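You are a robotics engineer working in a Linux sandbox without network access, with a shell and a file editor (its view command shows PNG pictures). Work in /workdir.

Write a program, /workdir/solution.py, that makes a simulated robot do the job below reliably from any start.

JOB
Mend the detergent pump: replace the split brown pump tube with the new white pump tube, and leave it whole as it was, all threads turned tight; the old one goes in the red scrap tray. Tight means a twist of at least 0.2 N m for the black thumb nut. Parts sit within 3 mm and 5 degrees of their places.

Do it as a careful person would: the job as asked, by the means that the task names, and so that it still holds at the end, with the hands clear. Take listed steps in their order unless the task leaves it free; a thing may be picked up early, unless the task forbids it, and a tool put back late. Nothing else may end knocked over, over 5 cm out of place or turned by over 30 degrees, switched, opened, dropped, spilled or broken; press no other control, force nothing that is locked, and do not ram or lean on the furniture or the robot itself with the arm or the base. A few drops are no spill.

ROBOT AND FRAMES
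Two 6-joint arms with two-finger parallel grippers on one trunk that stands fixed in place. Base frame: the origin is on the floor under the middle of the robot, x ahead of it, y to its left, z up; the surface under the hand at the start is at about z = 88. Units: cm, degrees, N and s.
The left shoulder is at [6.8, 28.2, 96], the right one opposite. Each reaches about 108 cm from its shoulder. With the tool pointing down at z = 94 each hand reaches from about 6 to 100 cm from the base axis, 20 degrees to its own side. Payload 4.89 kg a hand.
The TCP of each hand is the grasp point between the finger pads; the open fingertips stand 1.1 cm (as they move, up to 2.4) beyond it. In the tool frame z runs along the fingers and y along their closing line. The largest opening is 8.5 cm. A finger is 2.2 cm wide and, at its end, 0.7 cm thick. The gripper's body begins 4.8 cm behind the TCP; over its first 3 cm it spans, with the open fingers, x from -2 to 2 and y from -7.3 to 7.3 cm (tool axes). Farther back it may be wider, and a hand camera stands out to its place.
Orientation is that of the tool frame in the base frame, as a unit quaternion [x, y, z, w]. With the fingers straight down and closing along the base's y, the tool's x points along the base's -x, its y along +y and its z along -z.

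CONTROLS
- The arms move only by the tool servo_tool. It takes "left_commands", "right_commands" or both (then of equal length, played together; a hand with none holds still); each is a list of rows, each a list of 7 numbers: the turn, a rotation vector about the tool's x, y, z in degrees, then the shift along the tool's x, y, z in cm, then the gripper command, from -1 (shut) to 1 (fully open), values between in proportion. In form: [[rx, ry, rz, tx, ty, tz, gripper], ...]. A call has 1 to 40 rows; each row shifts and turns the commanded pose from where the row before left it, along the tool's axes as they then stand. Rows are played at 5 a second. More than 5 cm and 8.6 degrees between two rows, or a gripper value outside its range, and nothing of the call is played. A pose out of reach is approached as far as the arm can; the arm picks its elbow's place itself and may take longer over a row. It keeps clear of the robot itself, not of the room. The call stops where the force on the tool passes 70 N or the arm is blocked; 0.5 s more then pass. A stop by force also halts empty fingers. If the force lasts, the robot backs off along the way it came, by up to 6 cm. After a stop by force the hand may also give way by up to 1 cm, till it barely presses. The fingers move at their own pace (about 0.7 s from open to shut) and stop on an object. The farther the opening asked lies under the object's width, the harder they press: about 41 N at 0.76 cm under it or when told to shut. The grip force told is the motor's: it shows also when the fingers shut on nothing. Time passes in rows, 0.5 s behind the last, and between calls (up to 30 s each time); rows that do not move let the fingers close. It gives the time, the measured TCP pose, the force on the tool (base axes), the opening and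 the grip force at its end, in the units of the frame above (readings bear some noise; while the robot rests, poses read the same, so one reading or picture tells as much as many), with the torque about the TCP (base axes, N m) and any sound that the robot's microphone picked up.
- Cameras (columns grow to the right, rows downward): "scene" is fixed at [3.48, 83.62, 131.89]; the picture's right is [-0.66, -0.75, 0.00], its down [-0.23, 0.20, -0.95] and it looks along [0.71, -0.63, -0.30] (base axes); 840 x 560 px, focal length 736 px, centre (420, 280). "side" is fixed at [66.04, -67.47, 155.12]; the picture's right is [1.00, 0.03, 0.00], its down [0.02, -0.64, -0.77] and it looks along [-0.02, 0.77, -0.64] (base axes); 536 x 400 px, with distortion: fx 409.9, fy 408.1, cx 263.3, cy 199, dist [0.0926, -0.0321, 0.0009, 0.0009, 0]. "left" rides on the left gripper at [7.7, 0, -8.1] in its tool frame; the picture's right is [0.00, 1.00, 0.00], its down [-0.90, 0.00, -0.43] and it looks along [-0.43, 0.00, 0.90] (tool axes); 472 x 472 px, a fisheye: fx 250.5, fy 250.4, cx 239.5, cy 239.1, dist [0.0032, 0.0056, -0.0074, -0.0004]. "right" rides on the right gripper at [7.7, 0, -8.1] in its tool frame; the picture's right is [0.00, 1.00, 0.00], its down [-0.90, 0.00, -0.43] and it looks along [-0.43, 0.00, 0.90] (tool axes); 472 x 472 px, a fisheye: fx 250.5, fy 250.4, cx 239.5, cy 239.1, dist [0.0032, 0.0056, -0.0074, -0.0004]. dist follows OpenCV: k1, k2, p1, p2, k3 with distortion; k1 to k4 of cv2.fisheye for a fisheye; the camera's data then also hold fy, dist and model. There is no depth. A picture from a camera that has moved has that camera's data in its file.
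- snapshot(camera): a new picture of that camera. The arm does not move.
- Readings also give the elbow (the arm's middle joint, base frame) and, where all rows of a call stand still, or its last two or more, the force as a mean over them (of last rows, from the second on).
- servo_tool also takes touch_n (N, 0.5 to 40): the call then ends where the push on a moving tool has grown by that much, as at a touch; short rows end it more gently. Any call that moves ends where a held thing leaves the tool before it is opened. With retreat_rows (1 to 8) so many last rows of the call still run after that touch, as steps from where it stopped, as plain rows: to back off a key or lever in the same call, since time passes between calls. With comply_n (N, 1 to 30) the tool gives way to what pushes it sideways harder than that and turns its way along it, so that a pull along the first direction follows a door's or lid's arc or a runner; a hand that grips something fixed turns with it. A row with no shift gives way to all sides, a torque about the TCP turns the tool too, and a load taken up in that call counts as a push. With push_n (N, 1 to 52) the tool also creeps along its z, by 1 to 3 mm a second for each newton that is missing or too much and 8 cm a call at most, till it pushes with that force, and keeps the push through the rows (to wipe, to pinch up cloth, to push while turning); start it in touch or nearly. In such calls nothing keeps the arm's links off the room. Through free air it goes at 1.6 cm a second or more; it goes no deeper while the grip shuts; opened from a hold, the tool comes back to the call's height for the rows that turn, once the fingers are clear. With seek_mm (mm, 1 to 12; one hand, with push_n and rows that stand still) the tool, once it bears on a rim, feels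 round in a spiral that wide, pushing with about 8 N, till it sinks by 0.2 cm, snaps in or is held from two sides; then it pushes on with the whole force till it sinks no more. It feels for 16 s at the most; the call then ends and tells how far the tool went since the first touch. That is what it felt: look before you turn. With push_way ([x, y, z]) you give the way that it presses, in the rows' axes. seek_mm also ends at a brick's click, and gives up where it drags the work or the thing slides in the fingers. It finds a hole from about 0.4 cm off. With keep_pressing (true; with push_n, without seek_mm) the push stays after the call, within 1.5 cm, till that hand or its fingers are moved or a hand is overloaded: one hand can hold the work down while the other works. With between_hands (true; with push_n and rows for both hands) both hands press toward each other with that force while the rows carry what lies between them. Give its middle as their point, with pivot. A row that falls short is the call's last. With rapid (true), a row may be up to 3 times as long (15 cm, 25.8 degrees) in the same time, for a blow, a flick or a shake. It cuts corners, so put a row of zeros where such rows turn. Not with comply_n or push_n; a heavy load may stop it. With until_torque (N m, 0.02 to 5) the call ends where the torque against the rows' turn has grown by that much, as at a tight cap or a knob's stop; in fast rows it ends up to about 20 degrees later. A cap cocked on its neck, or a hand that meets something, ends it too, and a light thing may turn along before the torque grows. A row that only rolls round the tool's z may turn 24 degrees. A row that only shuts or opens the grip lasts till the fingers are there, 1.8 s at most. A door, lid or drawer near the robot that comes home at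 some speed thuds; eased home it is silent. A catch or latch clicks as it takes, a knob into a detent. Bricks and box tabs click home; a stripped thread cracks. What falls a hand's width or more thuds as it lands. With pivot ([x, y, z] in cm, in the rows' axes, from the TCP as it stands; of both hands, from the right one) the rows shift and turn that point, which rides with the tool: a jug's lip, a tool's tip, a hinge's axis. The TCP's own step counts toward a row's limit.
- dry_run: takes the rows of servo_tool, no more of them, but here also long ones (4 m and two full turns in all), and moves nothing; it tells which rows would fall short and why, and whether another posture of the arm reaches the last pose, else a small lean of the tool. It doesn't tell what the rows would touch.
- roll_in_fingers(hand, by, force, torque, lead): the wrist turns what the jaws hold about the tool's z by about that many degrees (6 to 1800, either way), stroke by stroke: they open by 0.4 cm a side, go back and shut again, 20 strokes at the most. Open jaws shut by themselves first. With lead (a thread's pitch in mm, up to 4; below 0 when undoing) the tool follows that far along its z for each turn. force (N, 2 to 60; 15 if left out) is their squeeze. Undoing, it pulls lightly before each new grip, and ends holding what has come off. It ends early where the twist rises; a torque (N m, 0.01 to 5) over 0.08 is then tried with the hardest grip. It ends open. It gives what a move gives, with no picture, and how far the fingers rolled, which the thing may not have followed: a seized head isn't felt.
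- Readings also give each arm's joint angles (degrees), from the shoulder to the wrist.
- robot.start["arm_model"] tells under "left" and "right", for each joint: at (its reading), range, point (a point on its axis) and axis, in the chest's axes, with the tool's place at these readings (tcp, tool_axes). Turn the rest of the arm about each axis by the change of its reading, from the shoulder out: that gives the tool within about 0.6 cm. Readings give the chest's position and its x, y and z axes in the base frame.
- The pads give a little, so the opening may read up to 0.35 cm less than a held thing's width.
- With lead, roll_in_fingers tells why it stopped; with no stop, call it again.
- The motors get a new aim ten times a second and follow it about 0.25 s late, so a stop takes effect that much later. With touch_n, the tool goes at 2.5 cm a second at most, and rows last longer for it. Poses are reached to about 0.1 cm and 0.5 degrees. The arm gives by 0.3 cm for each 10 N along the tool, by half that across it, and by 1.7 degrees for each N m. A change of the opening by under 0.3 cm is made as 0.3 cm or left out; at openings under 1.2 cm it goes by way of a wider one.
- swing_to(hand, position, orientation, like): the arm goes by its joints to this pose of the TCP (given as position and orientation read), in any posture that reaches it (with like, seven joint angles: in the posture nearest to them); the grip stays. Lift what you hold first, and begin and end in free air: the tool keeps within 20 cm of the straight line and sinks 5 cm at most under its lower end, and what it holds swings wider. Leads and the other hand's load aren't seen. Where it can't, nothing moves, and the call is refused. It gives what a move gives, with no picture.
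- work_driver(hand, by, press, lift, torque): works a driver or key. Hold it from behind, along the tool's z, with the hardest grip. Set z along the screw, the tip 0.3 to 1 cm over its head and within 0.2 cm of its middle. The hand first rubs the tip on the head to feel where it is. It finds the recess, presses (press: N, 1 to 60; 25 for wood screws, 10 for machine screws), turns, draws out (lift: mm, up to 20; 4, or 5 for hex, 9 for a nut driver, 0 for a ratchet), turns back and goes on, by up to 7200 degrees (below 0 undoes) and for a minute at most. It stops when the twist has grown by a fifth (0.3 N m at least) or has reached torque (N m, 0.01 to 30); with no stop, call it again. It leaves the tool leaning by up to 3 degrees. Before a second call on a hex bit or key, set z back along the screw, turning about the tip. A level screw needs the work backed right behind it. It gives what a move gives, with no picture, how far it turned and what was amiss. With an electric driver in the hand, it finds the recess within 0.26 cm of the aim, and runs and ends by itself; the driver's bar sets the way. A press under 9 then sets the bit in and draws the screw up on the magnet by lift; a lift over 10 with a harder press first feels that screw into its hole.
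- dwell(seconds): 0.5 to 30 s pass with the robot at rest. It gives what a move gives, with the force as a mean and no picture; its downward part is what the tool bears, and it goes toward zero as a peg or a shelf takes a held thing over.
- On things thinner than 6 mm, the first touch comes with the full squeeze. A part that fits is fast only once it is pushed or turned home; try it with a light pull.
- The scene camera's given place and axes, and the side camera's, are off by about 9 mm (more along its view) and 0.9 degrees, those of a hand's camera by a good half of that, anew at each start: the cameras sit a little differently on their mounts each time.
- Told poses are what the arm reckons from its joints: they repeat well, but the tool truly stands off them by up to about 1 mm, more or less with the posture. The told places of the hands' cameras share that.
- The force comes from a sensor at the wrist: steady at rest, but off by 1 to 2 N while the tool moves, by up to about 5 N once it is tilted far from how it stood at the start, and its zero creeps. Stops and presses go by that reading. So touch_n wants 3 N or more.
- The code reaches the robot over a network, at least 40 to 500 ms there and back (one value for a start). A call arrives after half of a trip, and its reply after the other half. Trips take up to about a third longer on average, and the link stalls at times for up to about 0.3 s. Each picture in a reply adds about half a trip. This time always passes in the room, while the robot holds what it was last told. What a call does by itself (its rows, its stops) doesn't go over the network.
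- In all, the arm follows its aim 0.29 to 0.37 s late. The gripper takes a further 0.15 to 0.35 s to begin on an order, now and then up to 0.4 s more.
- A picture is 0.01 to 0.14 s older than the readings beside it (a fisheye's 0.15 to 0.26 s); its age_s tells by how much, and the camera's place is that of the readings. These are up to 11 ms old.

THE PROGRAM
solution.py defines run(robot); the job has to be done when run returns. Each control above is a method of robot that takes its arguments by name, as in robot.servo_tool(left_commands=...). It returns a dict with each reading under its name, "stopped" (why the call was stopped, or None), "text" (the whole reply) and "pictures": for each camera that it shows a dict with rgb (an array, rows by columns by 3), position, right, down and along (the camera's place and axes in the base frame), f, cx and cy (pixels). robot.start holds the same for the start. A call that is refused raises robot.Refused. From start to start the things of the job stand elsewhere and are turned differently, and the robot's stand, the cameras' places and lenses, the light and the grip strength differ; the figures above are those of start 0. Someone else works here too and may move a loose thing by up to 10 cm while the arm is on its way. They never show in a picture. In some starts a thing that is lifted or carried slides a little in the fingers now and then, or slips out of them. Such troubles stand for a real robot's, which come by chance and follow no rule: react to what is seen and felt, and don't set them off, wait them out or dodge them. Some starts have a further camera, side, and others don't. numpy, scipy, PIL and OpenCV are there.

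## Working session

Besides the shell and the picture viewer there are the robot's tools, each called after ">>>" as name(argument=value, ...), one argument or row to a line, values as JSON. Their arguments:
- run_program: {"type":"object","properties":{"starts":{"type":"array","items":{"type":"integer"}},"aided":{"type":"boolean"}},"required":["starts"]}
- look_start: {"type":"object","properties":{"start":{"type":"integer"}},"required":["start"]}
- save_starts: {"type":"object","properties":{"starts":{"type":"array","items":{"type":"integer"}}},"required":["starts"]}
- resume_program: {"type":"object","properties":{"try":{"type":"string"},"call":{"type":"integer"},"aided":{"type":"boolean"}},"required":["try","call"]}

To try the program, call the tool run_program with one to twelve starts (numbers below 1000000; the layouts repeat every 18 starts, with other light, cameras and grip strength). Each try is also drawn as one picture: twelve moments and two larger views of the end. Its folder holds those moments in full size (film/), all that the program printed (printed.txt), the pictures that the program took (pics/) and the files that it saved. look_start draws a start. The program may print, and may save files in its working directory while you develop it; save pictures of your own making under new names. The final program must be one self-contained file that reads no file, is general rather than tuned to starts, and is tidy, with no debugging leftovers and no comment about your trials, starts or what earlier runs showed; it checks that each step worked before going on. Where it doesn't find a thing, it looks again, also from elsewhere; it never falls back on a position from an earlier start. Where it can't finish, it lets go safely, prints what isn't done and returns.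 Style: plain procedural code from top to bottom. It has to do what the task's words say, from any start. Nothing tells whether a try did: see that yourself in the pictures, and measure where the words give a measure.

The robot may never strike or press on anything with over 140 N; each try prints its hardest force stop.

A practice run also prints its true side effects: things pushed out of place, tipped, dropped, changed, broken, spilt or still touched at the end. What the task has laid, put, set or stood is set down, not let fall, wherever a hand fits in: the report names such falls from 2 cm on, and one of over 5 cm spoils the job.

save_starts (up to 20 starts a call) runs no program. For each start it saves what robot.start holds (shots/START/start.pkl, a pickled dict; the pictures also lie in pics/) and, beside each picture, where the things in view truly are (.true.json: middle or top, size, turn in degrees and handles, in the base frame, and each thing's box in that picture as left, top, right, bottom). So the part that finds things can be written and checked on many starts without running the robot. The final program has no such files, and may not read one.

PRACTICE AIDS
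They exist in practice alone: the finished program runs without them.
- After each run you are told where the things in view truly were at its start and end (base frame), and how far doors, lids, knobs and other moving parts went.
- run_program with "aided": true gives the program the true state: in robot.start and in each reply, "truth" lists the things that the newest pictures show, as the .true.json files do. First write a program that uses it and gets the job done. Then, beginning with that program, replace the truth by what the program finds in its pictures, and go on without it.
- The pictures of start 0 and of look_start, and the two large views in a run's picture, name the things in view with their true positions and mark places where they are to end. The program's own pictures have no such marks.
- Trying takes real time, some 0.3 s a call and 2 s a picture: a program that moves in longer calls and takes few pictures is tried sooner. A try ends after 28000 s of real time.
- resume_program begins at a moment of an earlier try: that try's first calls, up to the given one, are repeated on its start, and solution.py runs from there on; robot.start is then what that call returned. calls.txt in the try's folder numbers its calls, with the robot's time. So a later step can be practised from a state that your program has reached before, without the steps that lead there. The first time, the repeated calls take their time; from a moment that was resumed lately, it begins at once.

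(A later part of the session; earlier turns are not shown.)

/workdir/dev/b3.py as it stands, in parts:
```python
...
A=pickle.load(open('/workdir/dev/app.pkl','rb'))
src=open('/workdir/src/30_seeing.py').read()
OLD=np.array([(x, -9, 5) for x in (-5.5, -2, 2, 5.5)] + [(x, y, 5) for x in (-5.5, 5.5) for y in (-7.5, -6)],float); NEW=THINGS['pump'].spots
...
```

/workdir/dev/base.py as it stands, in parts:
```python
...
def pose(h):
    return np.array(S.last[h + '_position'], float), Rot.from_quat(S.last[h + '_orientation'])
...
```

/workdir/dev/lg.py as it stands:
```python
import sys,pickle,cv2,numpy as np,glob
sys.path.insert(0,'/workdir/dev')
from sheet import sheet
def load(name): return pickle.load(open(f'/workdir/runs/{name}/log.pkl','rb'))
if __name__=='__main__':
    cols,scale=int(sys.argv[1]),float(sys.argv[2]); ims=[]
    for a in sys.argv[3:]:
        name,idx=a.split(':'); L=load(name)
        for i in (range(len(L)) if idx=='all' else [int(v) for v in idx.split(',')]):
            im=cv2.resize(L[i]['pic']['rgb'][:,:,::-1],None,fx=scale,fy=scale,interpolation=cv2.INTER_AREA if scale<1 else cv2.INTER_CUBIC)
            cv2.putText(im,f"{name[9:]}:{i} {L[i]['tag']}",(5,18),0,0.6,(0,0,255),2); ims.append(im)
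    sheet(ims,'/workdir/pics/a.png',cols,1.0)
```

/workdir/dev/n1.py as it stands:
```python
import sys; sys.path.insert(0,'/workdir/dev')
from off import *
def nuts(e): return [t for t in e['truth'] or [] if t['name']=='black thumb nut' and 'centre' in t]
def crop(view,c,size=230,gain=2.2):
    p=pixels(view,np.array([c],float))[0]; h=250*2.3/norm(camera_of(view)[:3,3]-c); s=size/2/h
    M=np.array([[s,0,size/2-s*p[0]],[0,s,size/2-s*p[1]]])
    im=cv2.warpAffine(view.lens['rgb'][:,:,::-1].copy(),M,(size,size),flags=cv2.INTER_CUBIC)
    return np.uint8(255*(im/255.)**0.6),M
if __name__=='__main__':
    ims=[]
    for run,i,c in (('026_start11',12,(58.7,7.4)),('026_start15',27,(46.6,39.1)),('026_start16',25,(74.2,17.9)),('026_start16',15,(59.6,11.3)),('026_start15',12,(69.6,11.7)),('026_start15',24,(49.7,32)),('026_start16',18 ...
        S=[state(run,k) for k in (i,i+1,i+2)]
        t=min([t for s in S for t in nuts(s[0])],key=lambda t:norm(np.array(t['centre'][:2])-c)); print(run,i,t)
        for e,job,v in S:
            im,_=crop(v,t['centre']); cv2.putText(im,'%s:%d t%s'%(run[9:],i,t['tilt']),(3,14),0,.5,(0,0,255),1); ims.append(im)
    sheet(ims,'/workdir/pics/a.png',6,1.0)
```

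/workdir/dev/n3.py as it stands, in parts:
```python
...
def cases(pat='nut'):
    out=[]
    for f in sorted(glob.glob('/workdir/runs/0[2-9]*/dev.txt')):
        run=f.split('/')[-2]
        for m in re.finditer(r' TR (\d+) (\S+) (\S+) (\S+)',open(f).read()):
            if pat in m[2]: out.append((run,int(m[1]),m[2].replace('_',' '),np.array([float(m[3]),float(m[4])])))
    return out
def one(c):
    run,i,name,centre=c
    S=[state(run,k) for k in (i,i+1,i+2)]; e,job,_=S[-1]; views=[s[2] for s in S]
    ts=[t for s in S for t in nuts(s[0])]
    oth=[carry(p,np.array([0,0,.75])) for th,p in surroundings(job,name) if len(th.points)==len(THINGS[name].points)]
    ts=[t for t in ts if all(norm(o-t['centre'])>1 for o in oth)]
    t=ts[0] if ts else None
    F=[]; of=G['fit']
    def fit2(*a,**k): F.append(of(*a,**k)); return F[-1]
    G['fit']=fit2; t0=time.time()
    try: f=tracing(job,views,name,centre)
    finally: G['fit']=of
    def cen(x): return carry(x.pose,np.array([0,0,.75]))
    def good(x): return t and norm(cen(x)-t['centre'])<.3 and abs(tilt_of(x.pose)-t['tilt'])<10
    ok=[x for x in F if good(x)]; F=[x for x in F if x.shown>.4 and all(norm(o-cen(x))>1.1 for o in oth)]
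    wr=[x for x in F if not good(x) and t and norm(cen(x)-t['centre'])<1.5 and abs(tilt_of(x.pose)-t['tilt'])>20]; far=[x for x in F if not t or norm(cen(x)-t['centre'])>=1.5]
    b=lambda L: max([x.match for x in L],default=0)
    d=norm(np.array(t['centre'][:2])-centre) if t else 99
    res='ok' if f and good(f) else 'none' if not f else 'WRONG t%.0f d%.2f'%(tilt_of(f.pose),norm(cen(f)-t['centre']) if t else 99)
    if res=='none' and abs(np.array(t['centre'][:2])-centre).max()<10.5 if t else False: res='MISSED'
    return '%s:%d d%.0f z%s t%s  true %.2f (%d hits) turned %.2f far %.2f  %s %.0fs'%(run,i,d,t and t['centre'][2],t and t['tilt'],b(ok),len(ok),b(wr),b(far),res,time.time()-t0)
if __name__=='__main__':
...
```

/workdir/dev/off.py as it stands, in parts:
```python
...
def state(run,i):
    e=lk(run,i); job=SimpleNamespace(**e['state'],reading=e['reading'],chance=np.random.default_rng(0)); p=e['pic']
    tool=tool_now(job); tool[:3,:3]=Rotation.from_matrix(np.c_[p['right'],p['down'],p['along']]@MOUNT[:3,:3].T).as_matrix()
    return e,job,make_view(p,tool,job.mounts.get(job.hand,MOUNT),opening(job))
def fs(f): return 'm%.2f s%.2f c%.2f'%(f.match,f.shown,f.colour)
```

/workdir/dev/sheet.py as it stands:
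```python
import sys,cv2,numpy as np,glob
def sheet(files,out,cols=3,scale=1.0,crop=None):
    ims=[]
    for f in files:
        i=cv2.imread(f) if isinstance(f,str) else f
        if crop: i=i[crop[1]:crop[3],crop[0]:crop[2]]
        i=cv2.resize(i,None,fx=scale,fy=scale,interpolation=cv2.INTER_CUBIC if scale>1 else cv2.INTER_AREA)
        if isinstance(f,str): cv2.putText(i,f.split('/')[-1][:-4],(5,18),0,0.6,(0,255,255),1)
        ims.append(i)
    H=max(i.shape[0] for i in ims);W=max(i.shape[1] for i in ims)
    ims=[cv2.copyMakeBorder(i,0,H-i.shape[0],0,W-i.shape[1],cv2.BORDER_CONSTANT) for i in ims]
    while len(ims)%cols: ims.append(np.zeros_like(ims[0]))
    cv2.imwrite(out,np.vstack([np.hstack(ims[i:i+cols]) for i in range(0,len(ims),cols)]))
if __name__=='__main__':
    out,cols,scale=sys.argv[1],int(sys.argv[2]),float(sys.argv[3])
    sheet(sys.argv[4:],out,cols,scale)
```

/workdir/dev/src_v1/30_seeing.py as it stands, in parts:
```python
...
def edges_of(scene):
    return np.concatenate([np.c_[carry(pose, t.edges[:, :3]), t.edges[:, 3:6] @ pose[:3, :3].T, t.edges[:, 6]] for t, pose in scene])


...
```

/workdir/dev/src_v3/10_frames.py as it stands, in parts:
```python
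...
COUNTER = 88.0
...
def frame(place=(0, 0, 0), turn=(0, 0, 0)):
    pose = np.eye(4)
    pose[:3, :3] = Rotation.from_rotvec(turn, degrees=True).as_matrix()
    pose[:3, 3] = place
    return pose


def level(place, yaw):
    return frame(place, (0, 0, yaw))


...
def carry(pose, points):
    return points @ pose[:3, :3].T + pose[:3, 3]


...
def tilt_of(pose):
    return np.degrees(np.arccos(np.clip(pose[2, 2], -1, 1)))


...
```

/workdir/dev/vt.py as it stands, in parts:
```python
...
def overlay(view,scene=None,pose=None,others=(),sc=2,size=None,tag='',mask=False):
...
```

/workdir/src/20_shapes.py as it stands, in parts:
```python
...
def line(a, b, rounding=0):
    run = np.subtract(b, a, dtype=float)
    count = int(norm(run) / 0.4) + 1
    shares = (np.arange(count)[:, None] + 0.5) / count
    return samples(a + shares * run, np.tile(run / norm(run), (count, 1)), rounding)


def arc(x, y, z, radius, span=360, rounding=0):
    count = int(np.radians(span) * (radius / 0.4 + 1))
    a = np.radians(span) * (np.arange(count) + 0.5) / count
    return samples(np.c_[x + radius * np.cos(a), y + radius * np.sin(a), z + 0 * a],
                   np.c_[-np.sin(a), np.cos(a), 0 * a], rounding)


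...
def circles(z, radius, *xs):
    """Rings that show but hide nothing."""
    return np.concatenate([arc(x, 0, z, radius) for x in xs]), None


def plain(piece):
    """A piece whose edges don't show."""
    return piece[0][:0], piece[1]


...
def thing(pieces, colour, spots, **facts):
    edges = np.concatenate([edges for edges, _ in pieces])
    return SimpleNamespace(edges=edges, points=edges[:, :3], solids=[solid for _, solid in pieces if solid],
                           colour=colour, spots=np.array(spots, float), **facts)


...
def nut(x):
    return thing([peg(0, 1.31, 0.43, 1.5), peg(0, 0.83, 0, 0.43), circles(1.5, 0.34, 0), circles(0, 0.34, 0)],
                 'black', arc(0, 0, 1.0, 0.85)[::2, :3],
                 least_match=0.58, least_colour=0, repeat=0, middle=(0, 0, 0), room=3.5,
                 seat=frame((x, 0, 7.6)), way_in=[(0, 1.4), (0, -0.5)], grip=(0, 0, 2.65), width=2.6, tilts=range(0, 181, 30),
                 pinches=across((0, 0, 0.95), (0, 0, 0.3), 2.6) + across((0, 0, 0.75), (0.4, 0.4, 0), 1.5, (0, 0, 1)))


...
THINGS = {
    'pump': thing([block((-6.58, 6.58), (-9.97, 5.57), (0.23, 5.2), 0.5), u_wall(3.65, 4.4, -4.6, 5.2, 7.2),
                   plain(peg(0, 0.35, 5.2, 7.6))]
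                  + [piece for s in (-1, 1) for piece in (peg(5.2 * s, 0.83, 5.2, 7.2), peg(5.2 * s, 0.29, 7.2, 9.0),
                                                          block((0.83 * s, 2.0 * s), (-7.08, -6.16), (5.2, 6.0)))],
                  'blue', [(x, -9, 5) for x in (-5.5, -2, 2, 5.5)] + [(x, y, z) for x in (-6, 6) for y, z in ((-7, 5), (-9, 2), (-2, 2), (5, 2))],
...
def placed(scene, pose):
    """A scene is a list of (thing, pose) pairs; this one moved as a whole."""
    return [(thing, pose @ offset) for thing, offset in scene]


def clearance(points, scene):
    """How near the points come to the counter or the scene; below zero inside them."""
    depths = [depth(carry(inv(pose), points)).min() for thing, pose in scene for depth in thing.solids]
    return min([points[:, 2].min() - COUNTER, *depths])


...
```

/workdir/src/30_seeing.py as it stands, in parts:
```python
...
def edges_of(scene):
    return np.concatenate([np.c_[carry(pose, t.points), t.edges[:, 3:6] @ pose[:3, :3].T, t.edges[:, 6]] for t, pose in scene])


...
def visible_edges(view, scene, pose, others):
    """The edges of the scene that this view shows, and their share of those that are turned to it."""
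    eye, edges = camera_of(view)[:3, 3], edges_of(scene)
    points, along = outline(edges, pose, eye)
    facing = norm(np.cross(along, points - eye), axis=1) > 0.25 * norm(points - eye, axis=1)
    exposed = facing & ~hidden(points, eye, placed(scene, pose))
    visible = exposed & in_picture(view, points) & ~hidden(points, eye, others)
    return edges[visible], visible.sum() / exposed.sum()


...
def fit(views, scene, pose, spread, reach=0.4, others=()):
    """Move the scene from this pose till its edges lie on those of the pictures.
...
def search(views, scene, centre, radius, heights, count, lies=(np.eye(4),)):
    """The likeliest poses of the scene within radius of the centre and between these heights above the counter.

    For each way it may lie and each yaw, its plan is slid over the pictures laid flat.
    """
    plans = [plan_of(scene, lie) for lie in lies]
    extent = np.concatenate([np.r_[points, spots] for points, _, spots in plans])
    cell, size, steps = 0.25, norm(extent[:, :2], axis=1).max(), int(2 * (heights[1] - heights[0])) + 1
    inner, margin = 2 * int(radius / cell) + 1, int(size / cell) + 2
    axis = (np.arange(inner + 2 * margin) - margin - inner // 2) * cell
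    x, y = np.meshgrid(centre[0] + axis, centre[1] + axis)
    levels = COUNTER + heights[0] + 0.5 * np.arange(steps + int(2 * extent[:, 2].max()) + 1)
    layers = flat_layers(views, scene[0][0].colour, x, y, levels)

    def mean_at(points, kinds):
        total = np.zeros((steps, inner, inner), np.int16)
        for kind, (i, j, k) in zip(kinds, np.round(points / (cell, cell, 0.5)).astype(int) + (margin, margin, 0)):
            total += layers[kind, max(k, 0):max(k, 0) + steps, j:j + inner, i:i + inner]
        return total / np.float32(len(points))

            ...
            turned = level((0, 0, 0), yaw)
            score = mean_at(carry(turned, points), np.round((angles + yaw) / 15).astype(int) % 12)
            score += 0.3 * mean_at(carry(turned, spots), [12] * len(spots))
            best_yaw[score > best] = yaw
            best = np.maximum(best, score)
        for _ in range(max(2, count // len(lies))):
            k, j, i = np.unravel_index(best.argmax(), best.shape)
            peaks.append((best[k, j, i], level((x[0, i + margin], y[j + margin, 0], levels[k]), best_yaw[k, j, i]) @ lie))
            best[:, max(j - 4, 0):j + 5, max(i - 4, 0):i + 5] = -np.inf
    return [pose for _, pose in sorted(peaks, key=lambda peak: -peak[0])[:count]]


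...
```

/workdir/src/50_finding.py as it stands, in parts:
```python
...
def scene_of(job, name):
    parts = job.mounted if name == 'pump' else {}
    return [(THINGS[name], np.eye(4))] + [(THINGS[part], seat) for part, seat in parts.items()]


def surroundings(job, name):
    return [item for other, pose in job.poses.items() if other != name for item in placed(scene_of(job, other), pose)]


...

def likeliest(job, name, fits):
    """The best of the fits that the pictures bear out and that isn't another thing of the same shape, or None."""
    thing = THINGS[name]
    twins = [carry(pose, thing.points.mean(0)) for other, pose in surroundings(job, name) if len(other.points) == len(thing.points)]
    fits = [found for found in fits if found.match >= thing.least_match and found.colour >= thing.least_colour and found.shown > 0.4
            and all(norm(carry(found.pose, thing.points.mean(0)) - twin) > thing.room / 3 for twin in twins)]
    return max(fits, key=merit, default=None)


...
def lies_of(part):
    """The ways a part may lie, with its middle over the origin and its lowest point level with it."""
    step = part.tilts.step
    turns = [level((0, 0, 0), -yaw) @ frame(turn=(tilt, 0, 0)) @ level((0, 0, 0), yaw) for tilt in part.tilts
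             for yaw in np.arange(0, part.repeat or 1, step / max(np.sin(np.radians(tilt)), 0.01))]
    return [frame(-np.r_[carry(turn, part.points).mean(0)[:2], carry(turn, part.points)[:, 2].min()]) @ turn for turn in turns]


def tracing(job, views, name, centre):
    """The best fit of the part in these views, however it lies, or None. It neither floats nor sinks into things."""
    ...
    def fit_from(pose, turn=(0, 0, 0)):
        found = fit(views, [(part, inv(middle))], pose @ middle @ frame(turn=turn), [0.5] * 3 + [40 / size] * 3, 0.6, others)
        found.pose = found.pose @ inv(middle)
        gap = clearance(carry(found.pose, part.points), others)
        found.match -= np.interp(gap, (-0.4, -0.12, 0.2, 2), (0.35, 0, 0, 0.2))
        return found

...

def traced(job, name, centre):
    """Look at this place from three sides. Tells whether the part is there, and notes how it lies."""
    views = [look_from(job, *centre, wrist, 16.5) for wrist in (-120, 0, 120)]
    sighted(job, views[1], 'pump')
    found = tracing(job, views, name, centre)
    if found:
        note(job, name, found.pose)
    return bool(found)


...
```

View /workdir/pics/a.png

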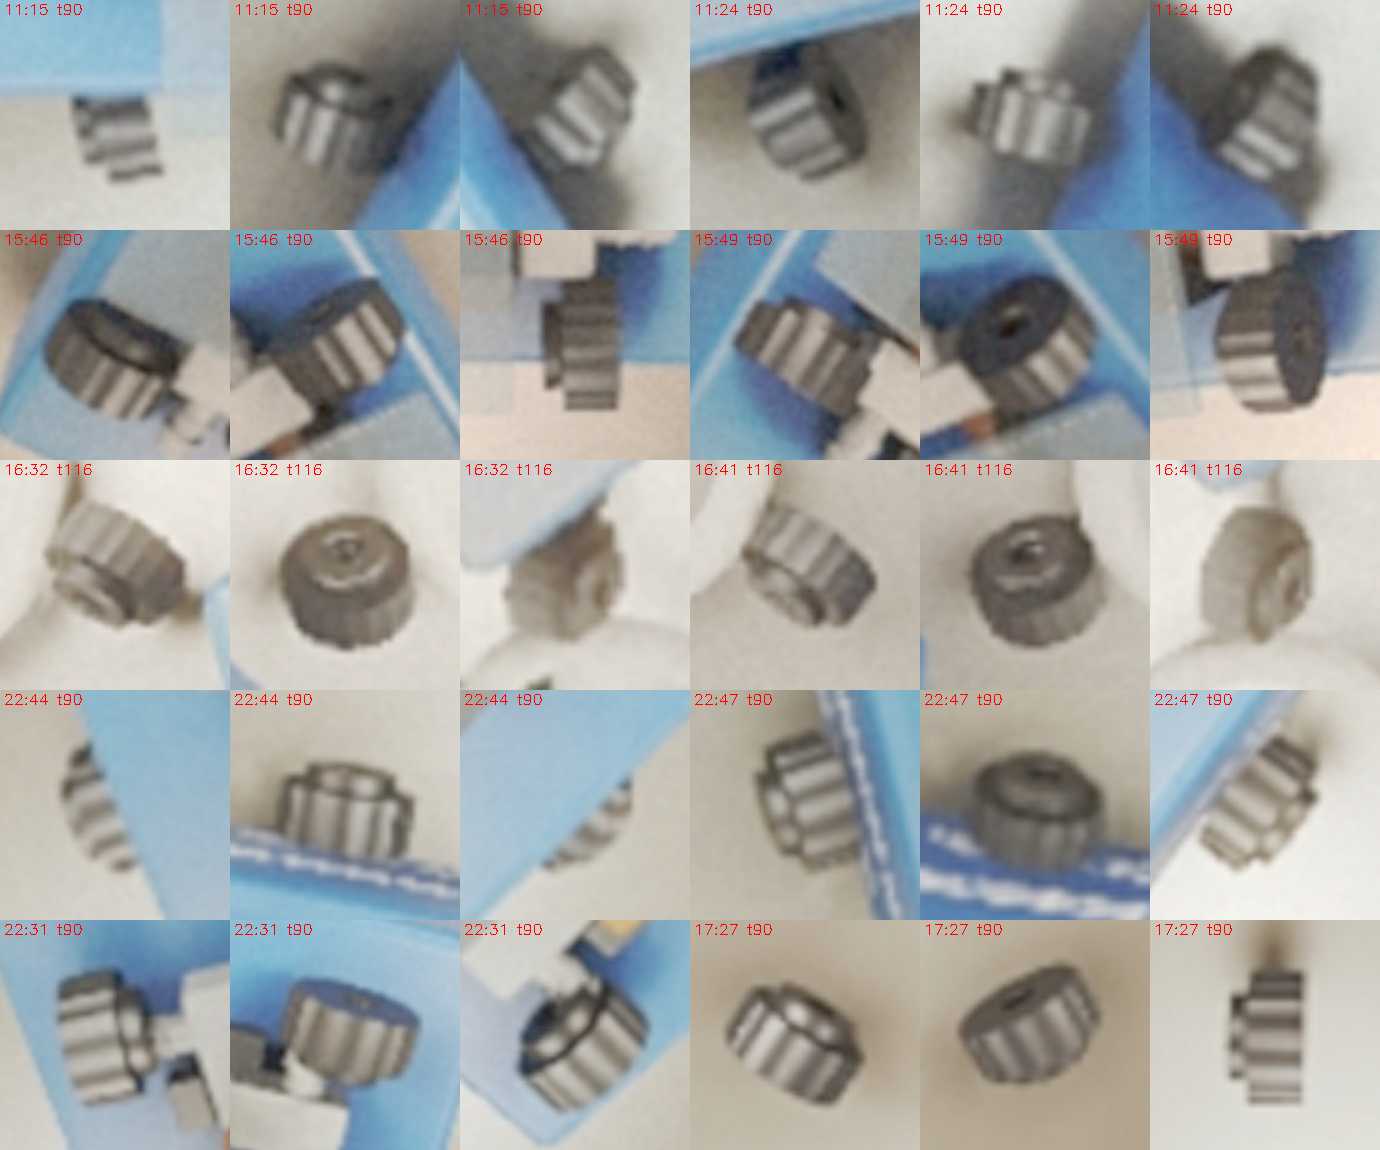

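```bash
cd /workdir; python - <<'E'
p='src/20_shapes.py'; s=open(p).read()
s=s.replace('''def plain(piece):''','''def ribs(radius, low, high):
    return np.concatenate([line((x, y, low), (x, y, high)) for x, y in arc(0, 0, 0, radius)[::RIBSTEP, :2]]), None


RIBSTEP = 1


def plain(piece):''')
s=s.replace('''    edges = np.concatenate([edges for edges, _ in pieces])
    return SimpleNamespace(edges=edges, points=edges[:, :3], solids=[solid for _, solid in pieces if solid],
                           colour=colour, spots=np.array(spots, float), **facts)
''','''    edges, spots = np.concatenate([edges for edges, _ in pieces]), np.array(spots, float)
    return SimpleNamespace(edges=edges, solids=[solid for _, solid in pieces if solid], colour=colour, spots=spots,
                           points=np.r_[edges[abs(edges[:, 6]) < 0.6, :3], spots], **facts)
''')
s=s.replace("""circles(1.5, 0.34, 0), circles(0, 0.34, 0)],""","""circles(1.5, 0.34, 0), circles(0, 0.34, 0), ribs(1.31, 0.55, 1.4)],""")
open(p,'w').write(s)
p='src/30_seeing.py'; s=open(p).read()
s=s.replace("np.c_[carry(pose, t.points), t.edges","np.c_[carry(pose, t.edges[:, :3]), t.edges")
s=s.replace("> 0.25 * norm(points - eye, axis=1)","> FACING * norm(points - eye, axis=1)")
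s+="FACING = 0.25\n\n\n"
open(p,'w').write(s)
p='src/50_finding.py'; s=open(p).read()
a=s.index("        found.match -= np.interp(gap"); b=s.index('def traced(')
s=s[:a]+'''        found.match -= np.interp(gap, (-0.45, -0.3, -0.12, 0.2, 2), (0.7, 0.25, 0, 0, 0.2))
        return found

    fits = [fit_from(pose) for pose in search(views, scene_of(job, name), centre, 11, (0, 9.5), 35, lies_of(part))]
    for best in sorted(fits, key=merit)[-4:]:
        for turn in job.chance.standard_t(3, (int(50 / size), 3)) * 60 / size:
            if 0.3 < best.match and max(found.match for found in fits) < 0.8:
                fits.append(fit_from(best.pose, turn))
                best = max(best, fits[-1], key=merit)
    return likeliest(job, name, fits)


'''+s[b:]
open(p,'w').write(s)
E
cat > dev/n4.py <<'E'
from n3 import *
from multiprocessing import Pool
cv2.setNumThreads(1)
C=[c for c in cases() if re.search(r'(026_start11:(12|39)|026_start15:(12|24|27|42)|026_start16:(25|43)|025_start11:(15|18)|026_start17:83|027_start11:(15|21|24)|027_start15:(46|49)|027_start16:(12|32|41)|027_start17:(12|15|18|27|65)|027_start22:(31|44|47|53|59)|027_start20:15)$','%s:%d'%c[:2])]
for cfg in sys.argv[1:]:
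    exec(cfg,G); print('==',cfg)
    with Pool(2) as P:
        for r in P.imap(one,C): print(r,flush=True)
E
cd dev; OMP_NUM_THREADS=1 python n4.py "FACING=0.25" "FACING=0.5"
```

```text
== FACING=0.25
025_start11:15 d9 z88.7 t0  true 0.79 (39 hits) turned 0.52 far 0.26  ok 21s
025_start11:18 d0 z88.7 t0  true 0.80 (15 hits) turned 0.56 far 0.09  ok 9s
026_start11:12 d0 z88.7 t180  true 0.69 (11 hits) turned 0.47 far 0.33  ok 21s
026_start11:39 d24 z88.7 t180  true 0.00 (0 hits) turned 0.00 far 0.34  none 9s
026_start15:12 d3 z96.4 t180  true 0.76 (17 hits) turned 0.70 far -0.34  ok 22s
026_start15:24 d0 z88.7 t180  true 0.77 (17 hits) turned 0.46 far 0.28  ok 22s
026_start15:27 d1 z89.2 t90  true 0.67 (29 hits) turned 0.52 far 0.19  ok 23s
026_start15:42 d16 z89.2 t90  true 0.00 (0 hits) turned 0.00 far 0.36  none 22s
026_start16:25 d1 z94.3 t43  true 0.74 (33 hits) turned 0.53 far 0.28  ok 21s
026_start16:43 d17 z94.3 t43  true 0.00 (0 hits) turned 0.00 far 0.29  none 5s
026_start17:83 d0 z96.9 t0  true 0.79 (66 hits) turned 0.48 far -0.19  ok 21s
027_start11:15 d0 z89.2 t90  true 0.61 (7 hits) turned 0.46 far 0.31  ok 22s
027_start11:21 d2 z89.2 t90  true 0.62 (25 hits) turned 0.51 far 0.31  ok 22s
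027_start11:24 d10 z89.2 t90  true 0.63 (14 hits) turned 0.44 far 0.30  ok 22s
027_start15:46 d1 z94.5 t90  true 0.71 (20 hits) turned 0.41 far -0.11  ok 21s
027_start15:49 d9 z94.5 t90  true 0.00 (0 hits) turned 0.46 far 0.02  WRONG t89 d0.49 14s
027_start16:12 d3 z88.7 t180  true 0.64 (16 hits) turned 0.48 far 0.36  ok 23s
027_start16:32 d12 z89.5 t116  true 0.35 (1 hits) turned 0.47 far 0.34  none 14s
027_start16:41 d2 z89.5 t116  true 0.35 (5 hits) turned 0.46 far 0.14  MISSED 14s
027_start17:12 d20 z89.2 t90  true 0.00 (0 hits) turned 0.00 far 0.17  none 5s
027_start17:15 d12 z89.2 t90  true 0.58 (5 hits) turned 0.47 far 0.18  WRONG t83 d0.35 24s
027_start17:18 d17 z89.2 t90  true 0.00 (0 hits) turned 0.00 far 0.20  none 5s
027_start17:27 d1 z89.2 t90  true 0.79 (18 hits) turned 0.43 far 0.23  ok 23s
027_start17:65 d0 z88.7 t0  true 0.75 (66 hits) turned 0.50 far 0.17  ok 22s
027_start20:15 d1 z89.2 t90  true 0.62 (30 hits) turned 0.47 far 0.14  ok 24s
027_start22:31 d2 z94.4 t90  true 0.74 (14 hits) turned 0.54 far 0.21  ok 23s
027_start22:44 d3 z89.2 t90  true 0.00 (0 hits) turned 0.00 far -0.25  MISSED 3s
027_start22:47 d7 z89.2 t90  true 0.00 (0 hits) turned -0.15 far 0.40  MISSED 10s
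027_start22:53 d10 z89.2 t90  true 0.00 (0 hits) turned 0.00 far 0.25  MISSED 5s
027_start22:59 d1 z89.2 t90  true 0.00 (0 hits) turned 0.08 far -0.34  MISSED 4s
== FACING=0.5
025_start11:15 d9 z88.7 t0  true 0.88 (2 hits) turned 0.53 far 0.27  ok 5s
025_start11:18 d0 z88.7 t0  true 0.87 (2 hits) turned 0.58 far 0.10  ok 5s
026_start11:12 d0 z88.7 t180  true 0.76 (18 hits) turned 0.46 far 0.30  ok 23s
026_start11:39 d24 z88.7 t180  true 0.00 (0 hits) turned 0.00 far 0.26  none 5s
026_start15:12 d3 z96.4 t180  true 0.82 (2 hits) turned 0.78 far -0.34  ok 4s
026_start15:24 d0 z88.7 t180  true 0.86 (2 hits) turned 0.51 far 0.31  ok 5s
026_start15:27 d1 z89.2 t90  true 0.68 (23 hits) turned 0.49 far 0.22  ok 24s
026_start15:42 d16 z89.2 t90  true 0.00 (0 hits) turned 0.00 far 0.36  none 24s
026_start16:25 d1 z94.3 t43  true 0.75 (23 hits) turned 0.56 far 0.24  ok 22s
026_start16:43 d17 z94.3 t43  true 0.00 (0 hits) turned 0.00 far 0.27  none 5s
026_start17:83 d0 z96.9 t0  true 0.94 (2 hits) turned 0.40 far -0.19  ok 4s
027_start11:15 d0 z89.2 t90  true 0.65 (8 hits) turned 0.47 far 0.31  ok 22s
027_start11:21 d2 z89.2 t90  true 0.65 (22 hits) turned 0.47 far 0.30  ok 23s
027_start11:24 d10 z89.2 t90  true 0.64 (24 hits) turned 0.46 far 0.28  ok 23s
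027_start15:46 d1 z94.5 t90  true 0.72 (25 hits) turned 0.46 far -0.31  ok 23s
027_start15:49 d9 z94.5 t90  true 0.23 (1 hits) turned 0.52 far 0.00  WRONG t89 d0.49 19s
027_start16:12 d3 z88.7 t180  true 0.75 (18 hits) turned 0.45 far 0.35  ok 23s
027_start16:32 d12 z89.5 t116  true 0.37 (2 hits) turned 0.47 far 0.34  none 19s
027_start16:41 d2 z89.5 t116  true 0.35 (10 hits) turned 0.47 far 0.27  MISSED 14s
027_start17:12 d20 z89.2 t90  true 0.00 (0 hits) turned 0.00 far 0.20  none 5s
027_start17:15 d12 z89.2 t90  true 0.61 (5 hits) turned 0.51 far 0.14  WRONG t82 d0.34 24s
027_start17:18 d17 z89.2 t90  true 0.00 (0 hits) turned 0.00 far 0.16  none 5s
027_start17:27 d1 z89.2 t90  true 0.80 (9 hits) turned 0.47 far 0.24  ok 13s
027_start17:65 d0 z88.7 t0  true 0.82 (2 hits) turned 0.45 far 0.19  ok 4s
027_start20:15 d1 z89.2 t90  true 0.73 (36 hits) turned 0.49 far 0.11  ok 24s
027_start22:31 d2 z94.4 t90  true 0.53 (7 hits) turned 0.61 far 0.21  WRONG t84 d0.31 23s
027_start22:44 d3 z89.2 t90  true 0.00 (0 hits) turned 0.00 far -0.23  MISSED 3s
027_start22:47 d7 z89.2 t90  true 0.00 (0 hits) turned -0.14 far 0.42  MISSED 10s
027_start22:53 d10 z89.2 t90  true 0.00 (0 hits) turned 0.00 far 0.25  MISSED 5s
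027_start22:59 d1 z89.2 t90  true 0.00 (0 hits) turned 0.11 far -0.24  MISSED 4s
```

```bash
cd /workdir; python - <<'E'
p='src/50_finding.py'; s=open(p).read()
s=s.replace('''    fits = [fit_from(pose) for pose in search(views, scene_of(job, name), centre, 11, (0, 9.5), 35, lies_of(part))]
''','''    starts = search(views, scene_of(job, name), centre, 11, (0, 9.5), 250, lies_of(part))
    fits = [fit_from(pose) for pose in [pose for pose in starts if -0.6 < clearance(carry(pose, part.points), others) < 1.2][:35]]
''')
s=s.replace("        found.match -= np.interp(gap","        found.gap = gap\n        found.match -= np.interp(gap")
open(p,'w').write(s)
p='dev/n3.py'; s=open(p).read()
s=s.replace("b(ok),len(ok),b(wr),b(far),res,","b(ok),len(ok),b(wr),b(far),res+(' gap %.2f s%.2f'%(max(ok,key=merit).gap,max(ok,key=merit).shown) if ok else ''),")
open(p,'w').write(s)
E
cd dev; sed -i 's/^for cfg in sys.argv\[1:\]:/if os.environ.get("ONLY"): C=[c for c in C if re.search(os.environ["ONLY"],"%s:%d"%c[:2])]\nfor cfg in sys.argv[1:]:/' n4.py;  ONLY='027_start(16|22|15|11)' OMP_NUM_THREADS=1 python n4.py "FACING=0.4"
```

```text
== FACING=0.4
027_start11:15 d0 z89.2 t90  true 0.64 (14 hits) turned 0.48 far 0.30  ok gap -0.09 s0.89 23s
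027_start11:21 d2 z89.2 t90  true 0.63 (23 hits) turned 0.45 far 0.33  ok gap -0.07 s0.91 23s
027_start11:24 d10 z89.2 t90  true 0.63 (26 hits) turned 0.45 far 0.30  ok gap -0.05 s1.00 23s
027_start15:46 d1 z94.5 t90  true 0.59 (3 hits) turned 0.40 far 0.17  WRONG t80 d0.30 gap -0.04 s0.98 24s
027_start15:49 d9 z94.5 t90  true 0.00 (0 hits) turned 0.46 far 0.33  WRONG t89 d0.49 24s
027_start16:12 d3 z88.7 t180  true 0.74 (17 hits) turned 0.48 far 0.34  ok gap -0.09 s0.72 23s
027_start16:32 d12 z89.5 t116  true 0.14 (2 hits) turned 0.45 far 0.34  none gap -0.37 s0.95 15s
027_start16:41 d2 z89.5 t116  true 0.16 (5 hits) turned 0.46 far 0.24  MISSED gap -0.24 s0.99 15s
027_start22:31 d2 z94.4 t90  true 0.76 (17 hits) turned 0.62 far 0.27  ok gap -0.11 s0.98 24s
027_start22:44 d3 z89.2 t90  true 0.00 (0 hits) turned 0.00 far 0.31  MISSED 10s
027_start22:47 d7 z89.2 t90  true 0.00 (0 hits) turned -0.12 far 0.41  MISSED 10s
027_start22:53 d10 z89.2 t90  true 0.00 (0 hits) turned 0.00 far 0.26  MISSED 5s
027_start22:59 d1 z89.2 t90  true 0.00 (0 hits) turned 0.06 far 0.27  MISSED 5s
```

```bash
cd /workdir; cat > dev/n7.py <<'E'
import sys; sys.path.insert(0,'/workdir/dev')
from n1 import *
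import vt
vt.tracing.__globals__['FACING']=0.4
ims=[]
for run,i,c,name in (('027_start16',41,(72.4,24.4),'first nut'),('027_start22',47,(65.7,27.9),'second nut'),('027_start22',59,(65.7,27.9),'second nut'),('027_start15',46,(64.2,18.7),'second nut')):
    S=[state(run,k) for k in (i,i+1,i+2)]
    t=min([t for s in S for t in nuts(s[0])],key=lambda t:norm(np.array(t['centre'][:2])-c))
    views=[s[2] for s in S]; job=S[-1][1]; oth=surroundings(job,name); th=THINGS[name]
    F=[fit(views,[(th,frame((0,0,-.75)))],level(t['centre'],y)@frame(turn=(t['tilt'],0,0)),(.1,.1,.1,8,8,8),0.3,oth) for y in range(0,360,15)]
    f=max(F,key=lambda f:f.match); p=f.pose@frame((0,0,-.75)); print(run,i,fs(f),f.pose[:3,3]-t['centre'],tilt_of(f.pose),t['tilt'],'gap',[(k,round(clearance(carry(p,th.points),placed(scene_of(job,k),q)),2)) for k,q in job.poses.items() if k!=name], (inv(job.poses['pump'])@f.pose)[:3,3])
    for v in views: ims.append(overlay(v,[(th,I)],p,oth,sc=6,size=230))
sheet(ims,'/workdir/pics/a.png',6,1.0)
E
python dev/n7.py
```

```text
027_start16 41 m0.64 s0.99 c0.77 [-0.02  0.02 -0.06] 113.67133114752227 116 gap [('pump', np.float64(-0.06)), ('new tube', np.float64(-0.37)), ('tray', np.float64(-0.06))] [ -7.54 -12.44   1.44]
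027_start22 47 m0.72 s1.00 c0.68 [-0.05  0.05  0.01] 89.14678000799994 90 gap [('pump', np.float64(-0.1)), ('new tube', np.float64(-0.1)), ('tray', np.float64(-0.1))] [  0.28 -10.97   1.22]
027_start22 59 m0.67 s0.75 c0.46 [-0.02  0.04  0.15] 87.71064021326544 90 gap [('pump', np.float64(0.03)), ('new tube', np.float64(0.03)), ('tray', np.float64(0.03))] [  0.3  -10.95   1.36]
027_start15 46 m0.70 s0.97 c0.91 [-0.03 -0.08  0.03] 89.89458533324236 90 gap [('pump', np.float64(0.01)), ('new tube', np.float64(5.22)), ('tray', np.float64(5.22))] [-5.35 -5.87  6.51]
```

View /workdir/pics/a.png

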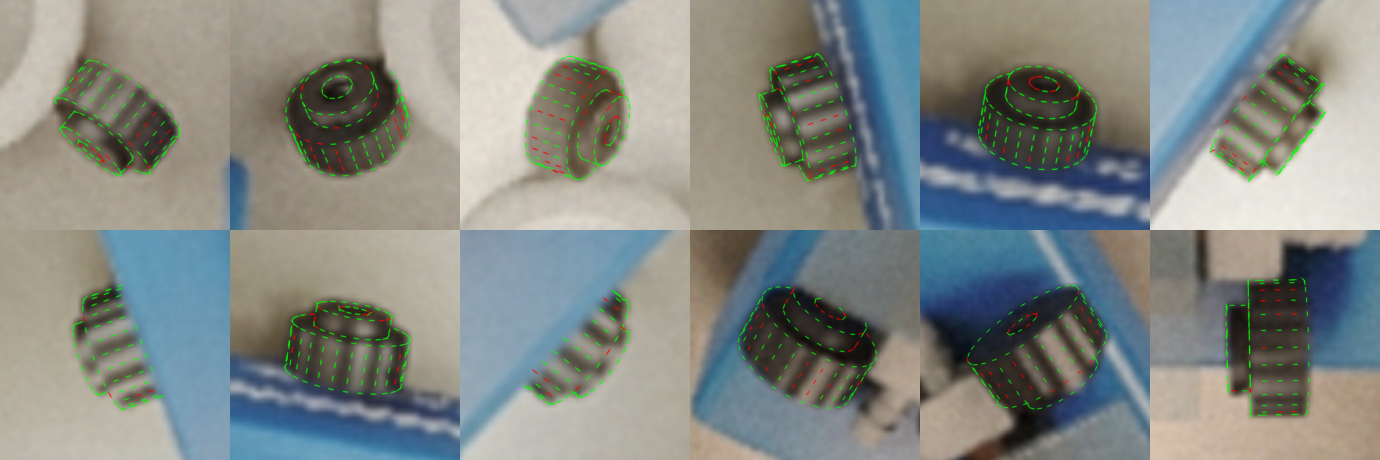

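```bash
cd /workdir; cat > dev/n8.py <<'E'
import sys; sys.path.insert(0,'/workdir/dev')
from n1 import *
import vt
G=vt.tracing.__globals__; G['FACING']=0.4
if len(sys.argv)>1: exec(open(sys.argv[1]).read(),G)
for run,ii,c,name in (('027_start16',[41],(72.4,24.4),'first nut'),('027_start22',[44],(65.7,27.9),'second nut'),('027_start22',[47],(65.7,27.9),'second nut'),('027_start22',[59],(65.7,27.9),'second nut'),('027_start22',[44,47],(65.7,27.9),'second nut'),('027_start15',[46],(64.2,18.7),'second nut'),('027_start15',[46,49],(64.2,18.7),'second nut'),('027_start11',[15],(58.9,7.1),'first nut'),('027_start11',[15,24],(58.9,7.1),'first nut'),('027_start22',[31],(69,31),'second nut')):
    S=[state(run,k) for i in ii for k in (i,i+1,i+2)]
    t=min([t for s in S for t in nuts(s[0])],key=lambda t:norm(np.array(t['centre'][:2])-c))
    views=[s[2] for s in S]; job=S[-1][1]; oth=surroundings(job,name); th=THINGS[name]
    st=G['search'](views,[(th,I)],np.array(c)+2,11,(0,9.5),250,lies_of(th))
    st=[p for p in st if -0.6<clearance(carry(p,th.points),oth)<1.2]
    print(run,ii,len(st),[(k,round(tilt_of(p)),round(norm(carry(p,np.array([0,0,.75]))-t['centre']),1)) for k,p in enumerate(st) if norm(carry(p,np.array([0,0,.75]))-t['centre'])<1.2])
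E
python dev/n8.py
```

```text
027_start16 [41] 152 [(4, 30, np.float64(0.6)), (5, 0, np.float64(0.8)), (8, 180, np.float64(0.8)), (9, 150, np.float64(0.3)), (10, 90, np.float64(0.6)), (12, 60, np.float64(0.3)), (13, 90, np.float64(0.8)), (14, 120, np.float64(0.4)), (18, 120, np.float64(1.0)), (21, 30, np.float64(1.1))]
027_start22 [44] 83 [(16, 60, np.float64(0.2)), (25, 120, np.float64(0.9)), (27, 120, np.float64(0.7))]
027_start22 [47] 87 [(0, 0, np.float64(0.5)), (1, 180, np.float64(0.1)), (2, 90, np.float64(0.4)), (5, 60, np.float64(0.2)), (42, 150, np.float64(1.0)), (59, 30, np.float64(1.1))]
027_start22 [59] 93 [(12, 60, np.float64(0.6)), (13, 180, np.float64(0.6)), (14, 120, np.float64(1.0)), (20, 150, np.float64(0.1)), (22, 30, np.float64(0.5)), (23, 90, np.float64(0.6)), (28, 0, np.float64(0.3))]
027_start22 [44, 47] 93 [(4, 0, np.float64(0.5)), (7, 180, np.float64(0.1)), (10, 150, np.float64(0.1)), (12, 60, np.float64(0.2)), (17, 120, np.float64(0.4))]
027_start15 [46] 99 [(5, 180, np.float64(0.4)), (7, 90, np.float64(0.3)), (8, 30, np.float64(0.5)), (9, 0, np.float64(0.8)), (11, 150, np.float64(0.4)), (12, 60, np.float64(0.4)), (13, 120, np.float64(0.5)), (20, 60, np.float64(1.0)), (38, 120, np.float64(1.0))]
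027_start15 [46, 49] 116 [(2, 90, np.float64(0.4)), (3, 180, np.float64(0.4)), (5, 30, np.float64(0.4)), (6, 150, np.float64(0.3)), (7, 0, np.float64(0.8)), (9, 120, np.float64(0.6)), (10, 60, np.float64(0.3)), (21, 120, np.float64(0.8))]
027_start11 [15] 117 [(0, 90, np.float64(0.5)), (5, 180, np.float64(0.8)), (7, 150, np.float64(0.7)), (9, 60, np.float64(0.6)), (10, 30, np.float64(0.6)), (13, 120, np.float64(0.4)), (15, 0, np.float64(0.5)), (32, 120, np.float64(1.1))]
027_start11 [15, 24] 145 [(0, 90, np.float64(0.5)), (1, 180, np.float64(0.6)), (2, 150, np.float64(0.7)), (4, 30, np.float64(0.3)), (6, 120, np.float64(0.8)), (8, 60, np.float64(0.3)), (9, 0, np.float64(0.5)), (14, 60, np.float64(1.0)), (21, 30, np.float64(1.0)), (22, 120, np.float64(1.1)), (30, 0, np.float64(1.1))]
027_start22 [31] 83 [(0, 30, np.float64(0.4)), (1, 0, np.float64(0.2)), (2, 180, np.float64(0.4)), (3, 150, np.float64(0.3)), (4, 90, np.float64(0.5)), (5, 60, np.float64(0.2)), (6, 120, np.float64(0.6)), (13, 120, np.float64(0.9)), (20, 120, np.float64(1.0)), (30, 150, np.float64(1.1))]
```

```bash
cd /workdir; python - <<'E'
p='src/30_seeing.py'; s=open(p).read()
s=s.replace('''    cell, size, steps = 0.25, norm(extent[:, :2], axis=1).max(), int(2 * (heights[1] - heights[0])) + 1
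    inner, margin = 2 * int(radius / cell) + 1, int(size / cell) + 2
''','''    size = norm(extent[:, :2], axis=1).max()
    cell = 0.25 if size > 2.5 else 0.125
    inner, margin, steps = 2 * int(radius / cell) + 1, int(size / cell) + 2, int(np.ptp(heights) / 2 / cell) + 1
''')
s=s.replace("levels = COUNTER + heights[0] + 0.5 * np.arange(steps + int(2 * extent[:, 2].max()) + 1)","levels = COUNTER + heights[0] + 2 * cell * np.arange(steps + int(extent[:, 2].max() / 2 / cell) + 1)")
s=s.replace("points / (cell, cell, 0.5)","points / (cell, cell, 2 * cell)")
s=s.replace("best[:, max(j - 4, 0):j + 5, max(i - 4, 0):i + 5] = -np.inf","best[:, np.hypot(x - x[0, i + margin], y - y[j + margin, 0])[margin:-margin, margin:-margin] < 1.2] = -np.inf")
open(p,'w').write(s)
E
time python dev/n8.py | sed 's/np.float64//g'
```

```text
027_start16 [41] 152 [(4, 0, (0.8)), (5, 30, (0.6)), (7, 60, (0.3)), (9, 150, (0.2)), (10, 120, (0.0)), (11, 90, (0.6)), (13, 180, (0.8)), (15, 90, (0.8)), (28, 30, (1.0)), (58, 180, (1.0)), (63, 60, (1.2)), (90, 120, (1.2))]
027_start22 [44] 70 [(19, 60, (0.4))]
027_start22 [47] 90 [(0, 0, (0.5)), (1, 180, (0.5)), (2, 90, (0.3)), (4, 60, (0.2)), (6, 120, (0.6))]
027_start22 [59] 91 [(7, 90, (0.9)), (16, 180, (0.4)), (26, 60, (0.6)), (32, 120, (0.9))]
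027_start22 [44, 47] 93 [(3, 0, (0.5)), (9, 90, (0.3)), (10, 180, (0.4)), (11, 60, (0.4)), (19, 120, (0.5)), (30, 90, (1.1))]
027_start15 [46] 116 [(3, 90, (0.5)), (5, 60, (0.1)), (8, 0, (0.8)), (9, 180, (0.4)), (10, 30, (0.5)), (12, 150, (0.4)), (13, 120, (0.4))]
027_start15 [46, 49] 124 [(0, 90, (0.5)), (4, 0, (0.8)), (5, 180, (0.4)), (6, 150, (0.4)), (7, 30, (0.2)), (8, 120, (0.8)), (9, 60, (0.1)), (13, 120, (0.8)), (32, 180, (1.1))]
027_start11 [15] 131 [(0, 90, (0.2)), (4, 60, (0.6)), (7, 30, (0.5)), (8, 180, (0.5)), (9, 0, (0.5)), (10, 150, (0.5)), (12, 120, (0.8)), (14, 120, (1.1)), (21, 30, (0.8)), (69, 180, (1.0))]
027_start11 [15, 24] 156 [(0, 90, (0.4)), (1, 150, (0.7)), (2, 30, (0.5)), (3, 60, (0.5)), (4, 180, (0.6)), (5, 0, (0.3)), (6, 120, (0.7)), (8, 90, (1.1)), (82, 30, (1.2))]
027_start22 [31] 77 [(0, 90, (0.6)), (1, 0, (0.3)), (2, 180, (0.4)), (3, 60, (0.1)), (4, 30, (0.1)), (5, 150, (0.5)), (6, 120, (0.6)), (8, 120, (1.0))]
real	1m15.295s
user	1m23.670s
sys	0m1.899s
```

```bash
cd /workdir; python - <<'E'
p='src/50_finding.py'; s=open(p).read()
a=s.index("    for best in sorted(fits, key=merit)"); b=s.index("    return likeliest(job, name, fits)\n\n\ndef traced")
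s=s[:a]+'''    fits += [fit_from(found.pose, (0, 180, 0)) for found in fits]
    for best in sorted(fits, key=merit)[-3:]:
        for turn in job.chance.standard_t(3, (int(40 / size), 3)) * HOP / size:
            if 0.3 < best.match < 0.8:
                best = max(best, fit_from(best.pose, turn), key=merit)
        fits.append(best)
'''+s[b:]
s=s.replace("[0.5] * 3 + [40 / size] * 3, 0.6, others)","[SPREAD] * 3 + [40 / size] * 3, REACH, others)")
s=s.replace("(-0.45, -0.3, -0.12, 0.2, 2), (0.7, 0.25, 0, 0, 0.2))","(-0.4, -0.12, 0.2, 2), (0.3, 0, 0, 0.2))")
s=s.replace("if -0.6 < clearance(carry(pose, part.points), others) < 1.2][:35]]","if -0.6 < clearance(carry(pose, part.points), others) < 1.2][:25]]\n    fits = [found for found in fits if not twin(job, name, found.pose)]")
s=s.replace('''    thing = THINGS[name]
    twins = [carry(pose, thing.points.mean(0)) for other, pose in surroundings(job, name) if len(other.points) == len(thing.points)]
    fits = [found for found in fits if found.match >= thing.least_match and found.colour >= thing.least_colour and found.shown > 0.4
            and all(norm(carry(found.pose, thing.points.mean(0)) - twin) > thing.room / 3 for twin in twins)]
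''','''    thing = THINGS[name]
    fits = [found for found in fits if found.match >= thing.least_match and found.colour >= thing.least_colour and found.shown > 0.4
            and not twin(job, name, found.pose)]
''')
s=s.replace('''def likeliest(''','''def twin(job, name, pose):
    """Whether another thing of the same shape is at this pose."""
    points = THINGS[name].points
    return any(len(other.points) == len(points) and norm(carry(pose - there, points.mean(0))) < THINGS[name].room / 3
               for other, there in surroundings(job, name))


def likeliest(''')
s+="SPREAD = 0.5; REACH = 0.6; HOP = 50\n\n\n"
open(p,'w').write(s)
p='src/30_seeing.py'; s=open(p).read()
s=s.replace("cell = 0.25 if size > 2.5 else 0.125","cell = 0.25 if size > 2.5 else CELL").replace("FACING = 0.25","FACING = 0.4; CELL = 0.125")
open(p,'w').write(s)
p='src/20_shapes.py'; s=open(p).read()
s=s.replace("least_match=0.58, least_colour=0, repeat=0","least_match=0.52, least_colour=0, repeat=0")
open(p,'w').write(s)
E
cd dev; ONLY='027_start(16:41|22|15|11|20)' OMP_NUM_THREADS=1 python n4.py "CELL=0.125" "CELL=0.125;REACH=0.3;SPREAD=0.25" "CELL=0.25"
```

```text
== CELL=0.125
027_start11:15 d0 z89.2 t90  true 0.64 (19 hits) turned 0.45 far 0.30  ok gap -0.09 s0.89 24s
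027_start11:21 d2 z89.2 t90  true 0.64 (13 hits) turned 0.49 far 0.33  ok gap -0.07 s0.90 24s
027_start11:24 d10 z89.2 t90  true 0.64 (26 hits) turned 0.45 far 0.06  ok gap -0.06 s1.00 23s
027_start15:46 d1 z94.5 t90  true 0.70 (24 hits) turned 0.49 far 0.31  ok gap 0.01 s0.98 22s
027_start15:49 d9 z94.5 t90  true 0.75 (29 hits) turned 0.48 far 0.32  ok gap 0.02 s1.00 22s
027_start16:41 d2 z89.5 t116  true 0.39 (20 hits) turned 0.40 far 0.23  MISSED gap -0.37 s0.99 22s
027_start20:15 d1 z89.2 t90  true 0.72 (29 hits) turned 0.47 far 0.25  ok gap -0.12 s1.00 22s
027_start22:31 d2 z94.4 t90  true 0.76 (27 hits) turned 0.52 far 0.32  ok gap -0.10 s0.98 22s
027_start22:44 d3 z89.2 t90  true 0.00 (0 hits) turned 0.24 far 0.33  MISSED 18s
027_start22:47 d7 z89.2 t90  true 0.77 (21 hits) turned 0.32 far 0.42  ok gap 0.02 s1.00 22s
027_start22:53 d10 z89.2 t90  true 0.00 (0 hits) turned 0.00 far 0.24  MISSED 13s
027_start22:59 d1 z89.2 t90  true 0.69 (18 hits) turned 0.26 far 0.18  ok gap 0.09 s0.77 21s
== CELL=0.125;REACH=0.3;SPREAD=0.25
027_start11:15 d0 z89.2 t90  true 0.63 (10 hits) turned 0.42 far 0.27  ok gap -0.09 s0.89 23s
027_start11:21 d2 z89.2 t90  true 0.65 (9 hits) turned 0.43 far 0.34  ok gap -0.08 s0.91 22s
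027_start11:24 d10 z89.2 t90  true 0.62 (13 hits) turned 0.47 far 0.12  ok gap -0.05 s1.00 23s
027_start15:46 d1 z94.5 t90  true 0.70 (11 hits) turned 0.48 far 0.29  ok gap 0.01 s0.98 22s
027_start15:49 d9 z94.5 t90  true 0.74 (6 hits) turned 0.49 far 0.32  ok gap 0.02 s1.00 22s
027_start16:41 d2 z89.5 t116  true 0.38 (7 hits) turned 0.50 far 0.25  MISSED gap -0.37 s0.98 20s
027_start20:15 d1 z89.2 t90  true 0.72 (24 hits) turned 0.48 far 0.31  ok gap -0.12 s1.00 25s
027_start22:31 d2 z94.4 t90  true 0.76 (11 hits) turned 0.49 far 0.28  ok gap -0.10 s0.99 22s
027_start22:44 d3 z89.2 t90  true 0.00 (0 hits) turned 0.25 far 0.31  MISSED 17s
027_start22:47 d7 z89.2 t90  true 0.28 (1 hits) turned 0.26 far 0.42  WRONG t90 d0.36 gap -0.28 s0.94 23s
027_start22:53 d10 z89.2 t90  true 0.00 (0 hits) turned 0.00 far 0.26  MISSED 12s
027_start22:59 d1 z89.2 t90  true 0.69 (10 hits) turned 0.38 far 0.06  ok gap 0.08 s0.76 20s
== CELL=0.25
027_start11:15 d0 z89.2 t90  true 0.64 (6 hits) turned 0.47 far 0.28  ok gap -0.09 s0.89 17s
027_start11:21 d2 z89.2 t90  true 0.00 (0 hits) turned 0.48 far 0.34  MISSED 17s
027_start11:24 d10 z89.2 t90  true 0.55 (1 hits) turned 0.45 far 0.27  ok gap -0.07 s1.00 17s
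027_start15:46 d1 z94.5 t90  true 0.71 (10 hits) turned 0.40 far 0.01  ok gap 0.02 s0.99 15s
027_start15:49 d9 z94.5 t90  true 0.75 (18 hits) turned 0.45 far 0.33  ok gap 0.02 s1.00 16s
027_start16:41 d2 z89.5 t116  true 0.33 (5 hits) turned 0.47 far 0.22  MISSED gap -0.12 s0.99 15s
027_start20:15 d1 z89.2 t90  true 0.62 (9 hits) turned 0.48 far 0.22  WRONG t78 d0.22 gap -0.14 s1.00 16s
027_start22:31 d2 z94.4 t90  true 0.00 (0 hits) turned 0.45 far 0.25  WRONG t90 d0.44 16s
027_start22:44 d3 z89.2 t90  true 0.00 (0 hits) turned 0.20 far 0.31  MISSED 9s
027_start22:47 d7 z89.2 t90  true 0.00 (0 hits) turned 0.29 far 0.41  MISSED 10s
027_start22:53 d10 z89.2 t90  true 0.00 (0 hits) turned 0.00 far 0.26  MISSED 6s
027_start22:59 d1 z89.2 t90  true 0.00 (0 hits) turned 0.27 far 0.05  MISSED 5s
```

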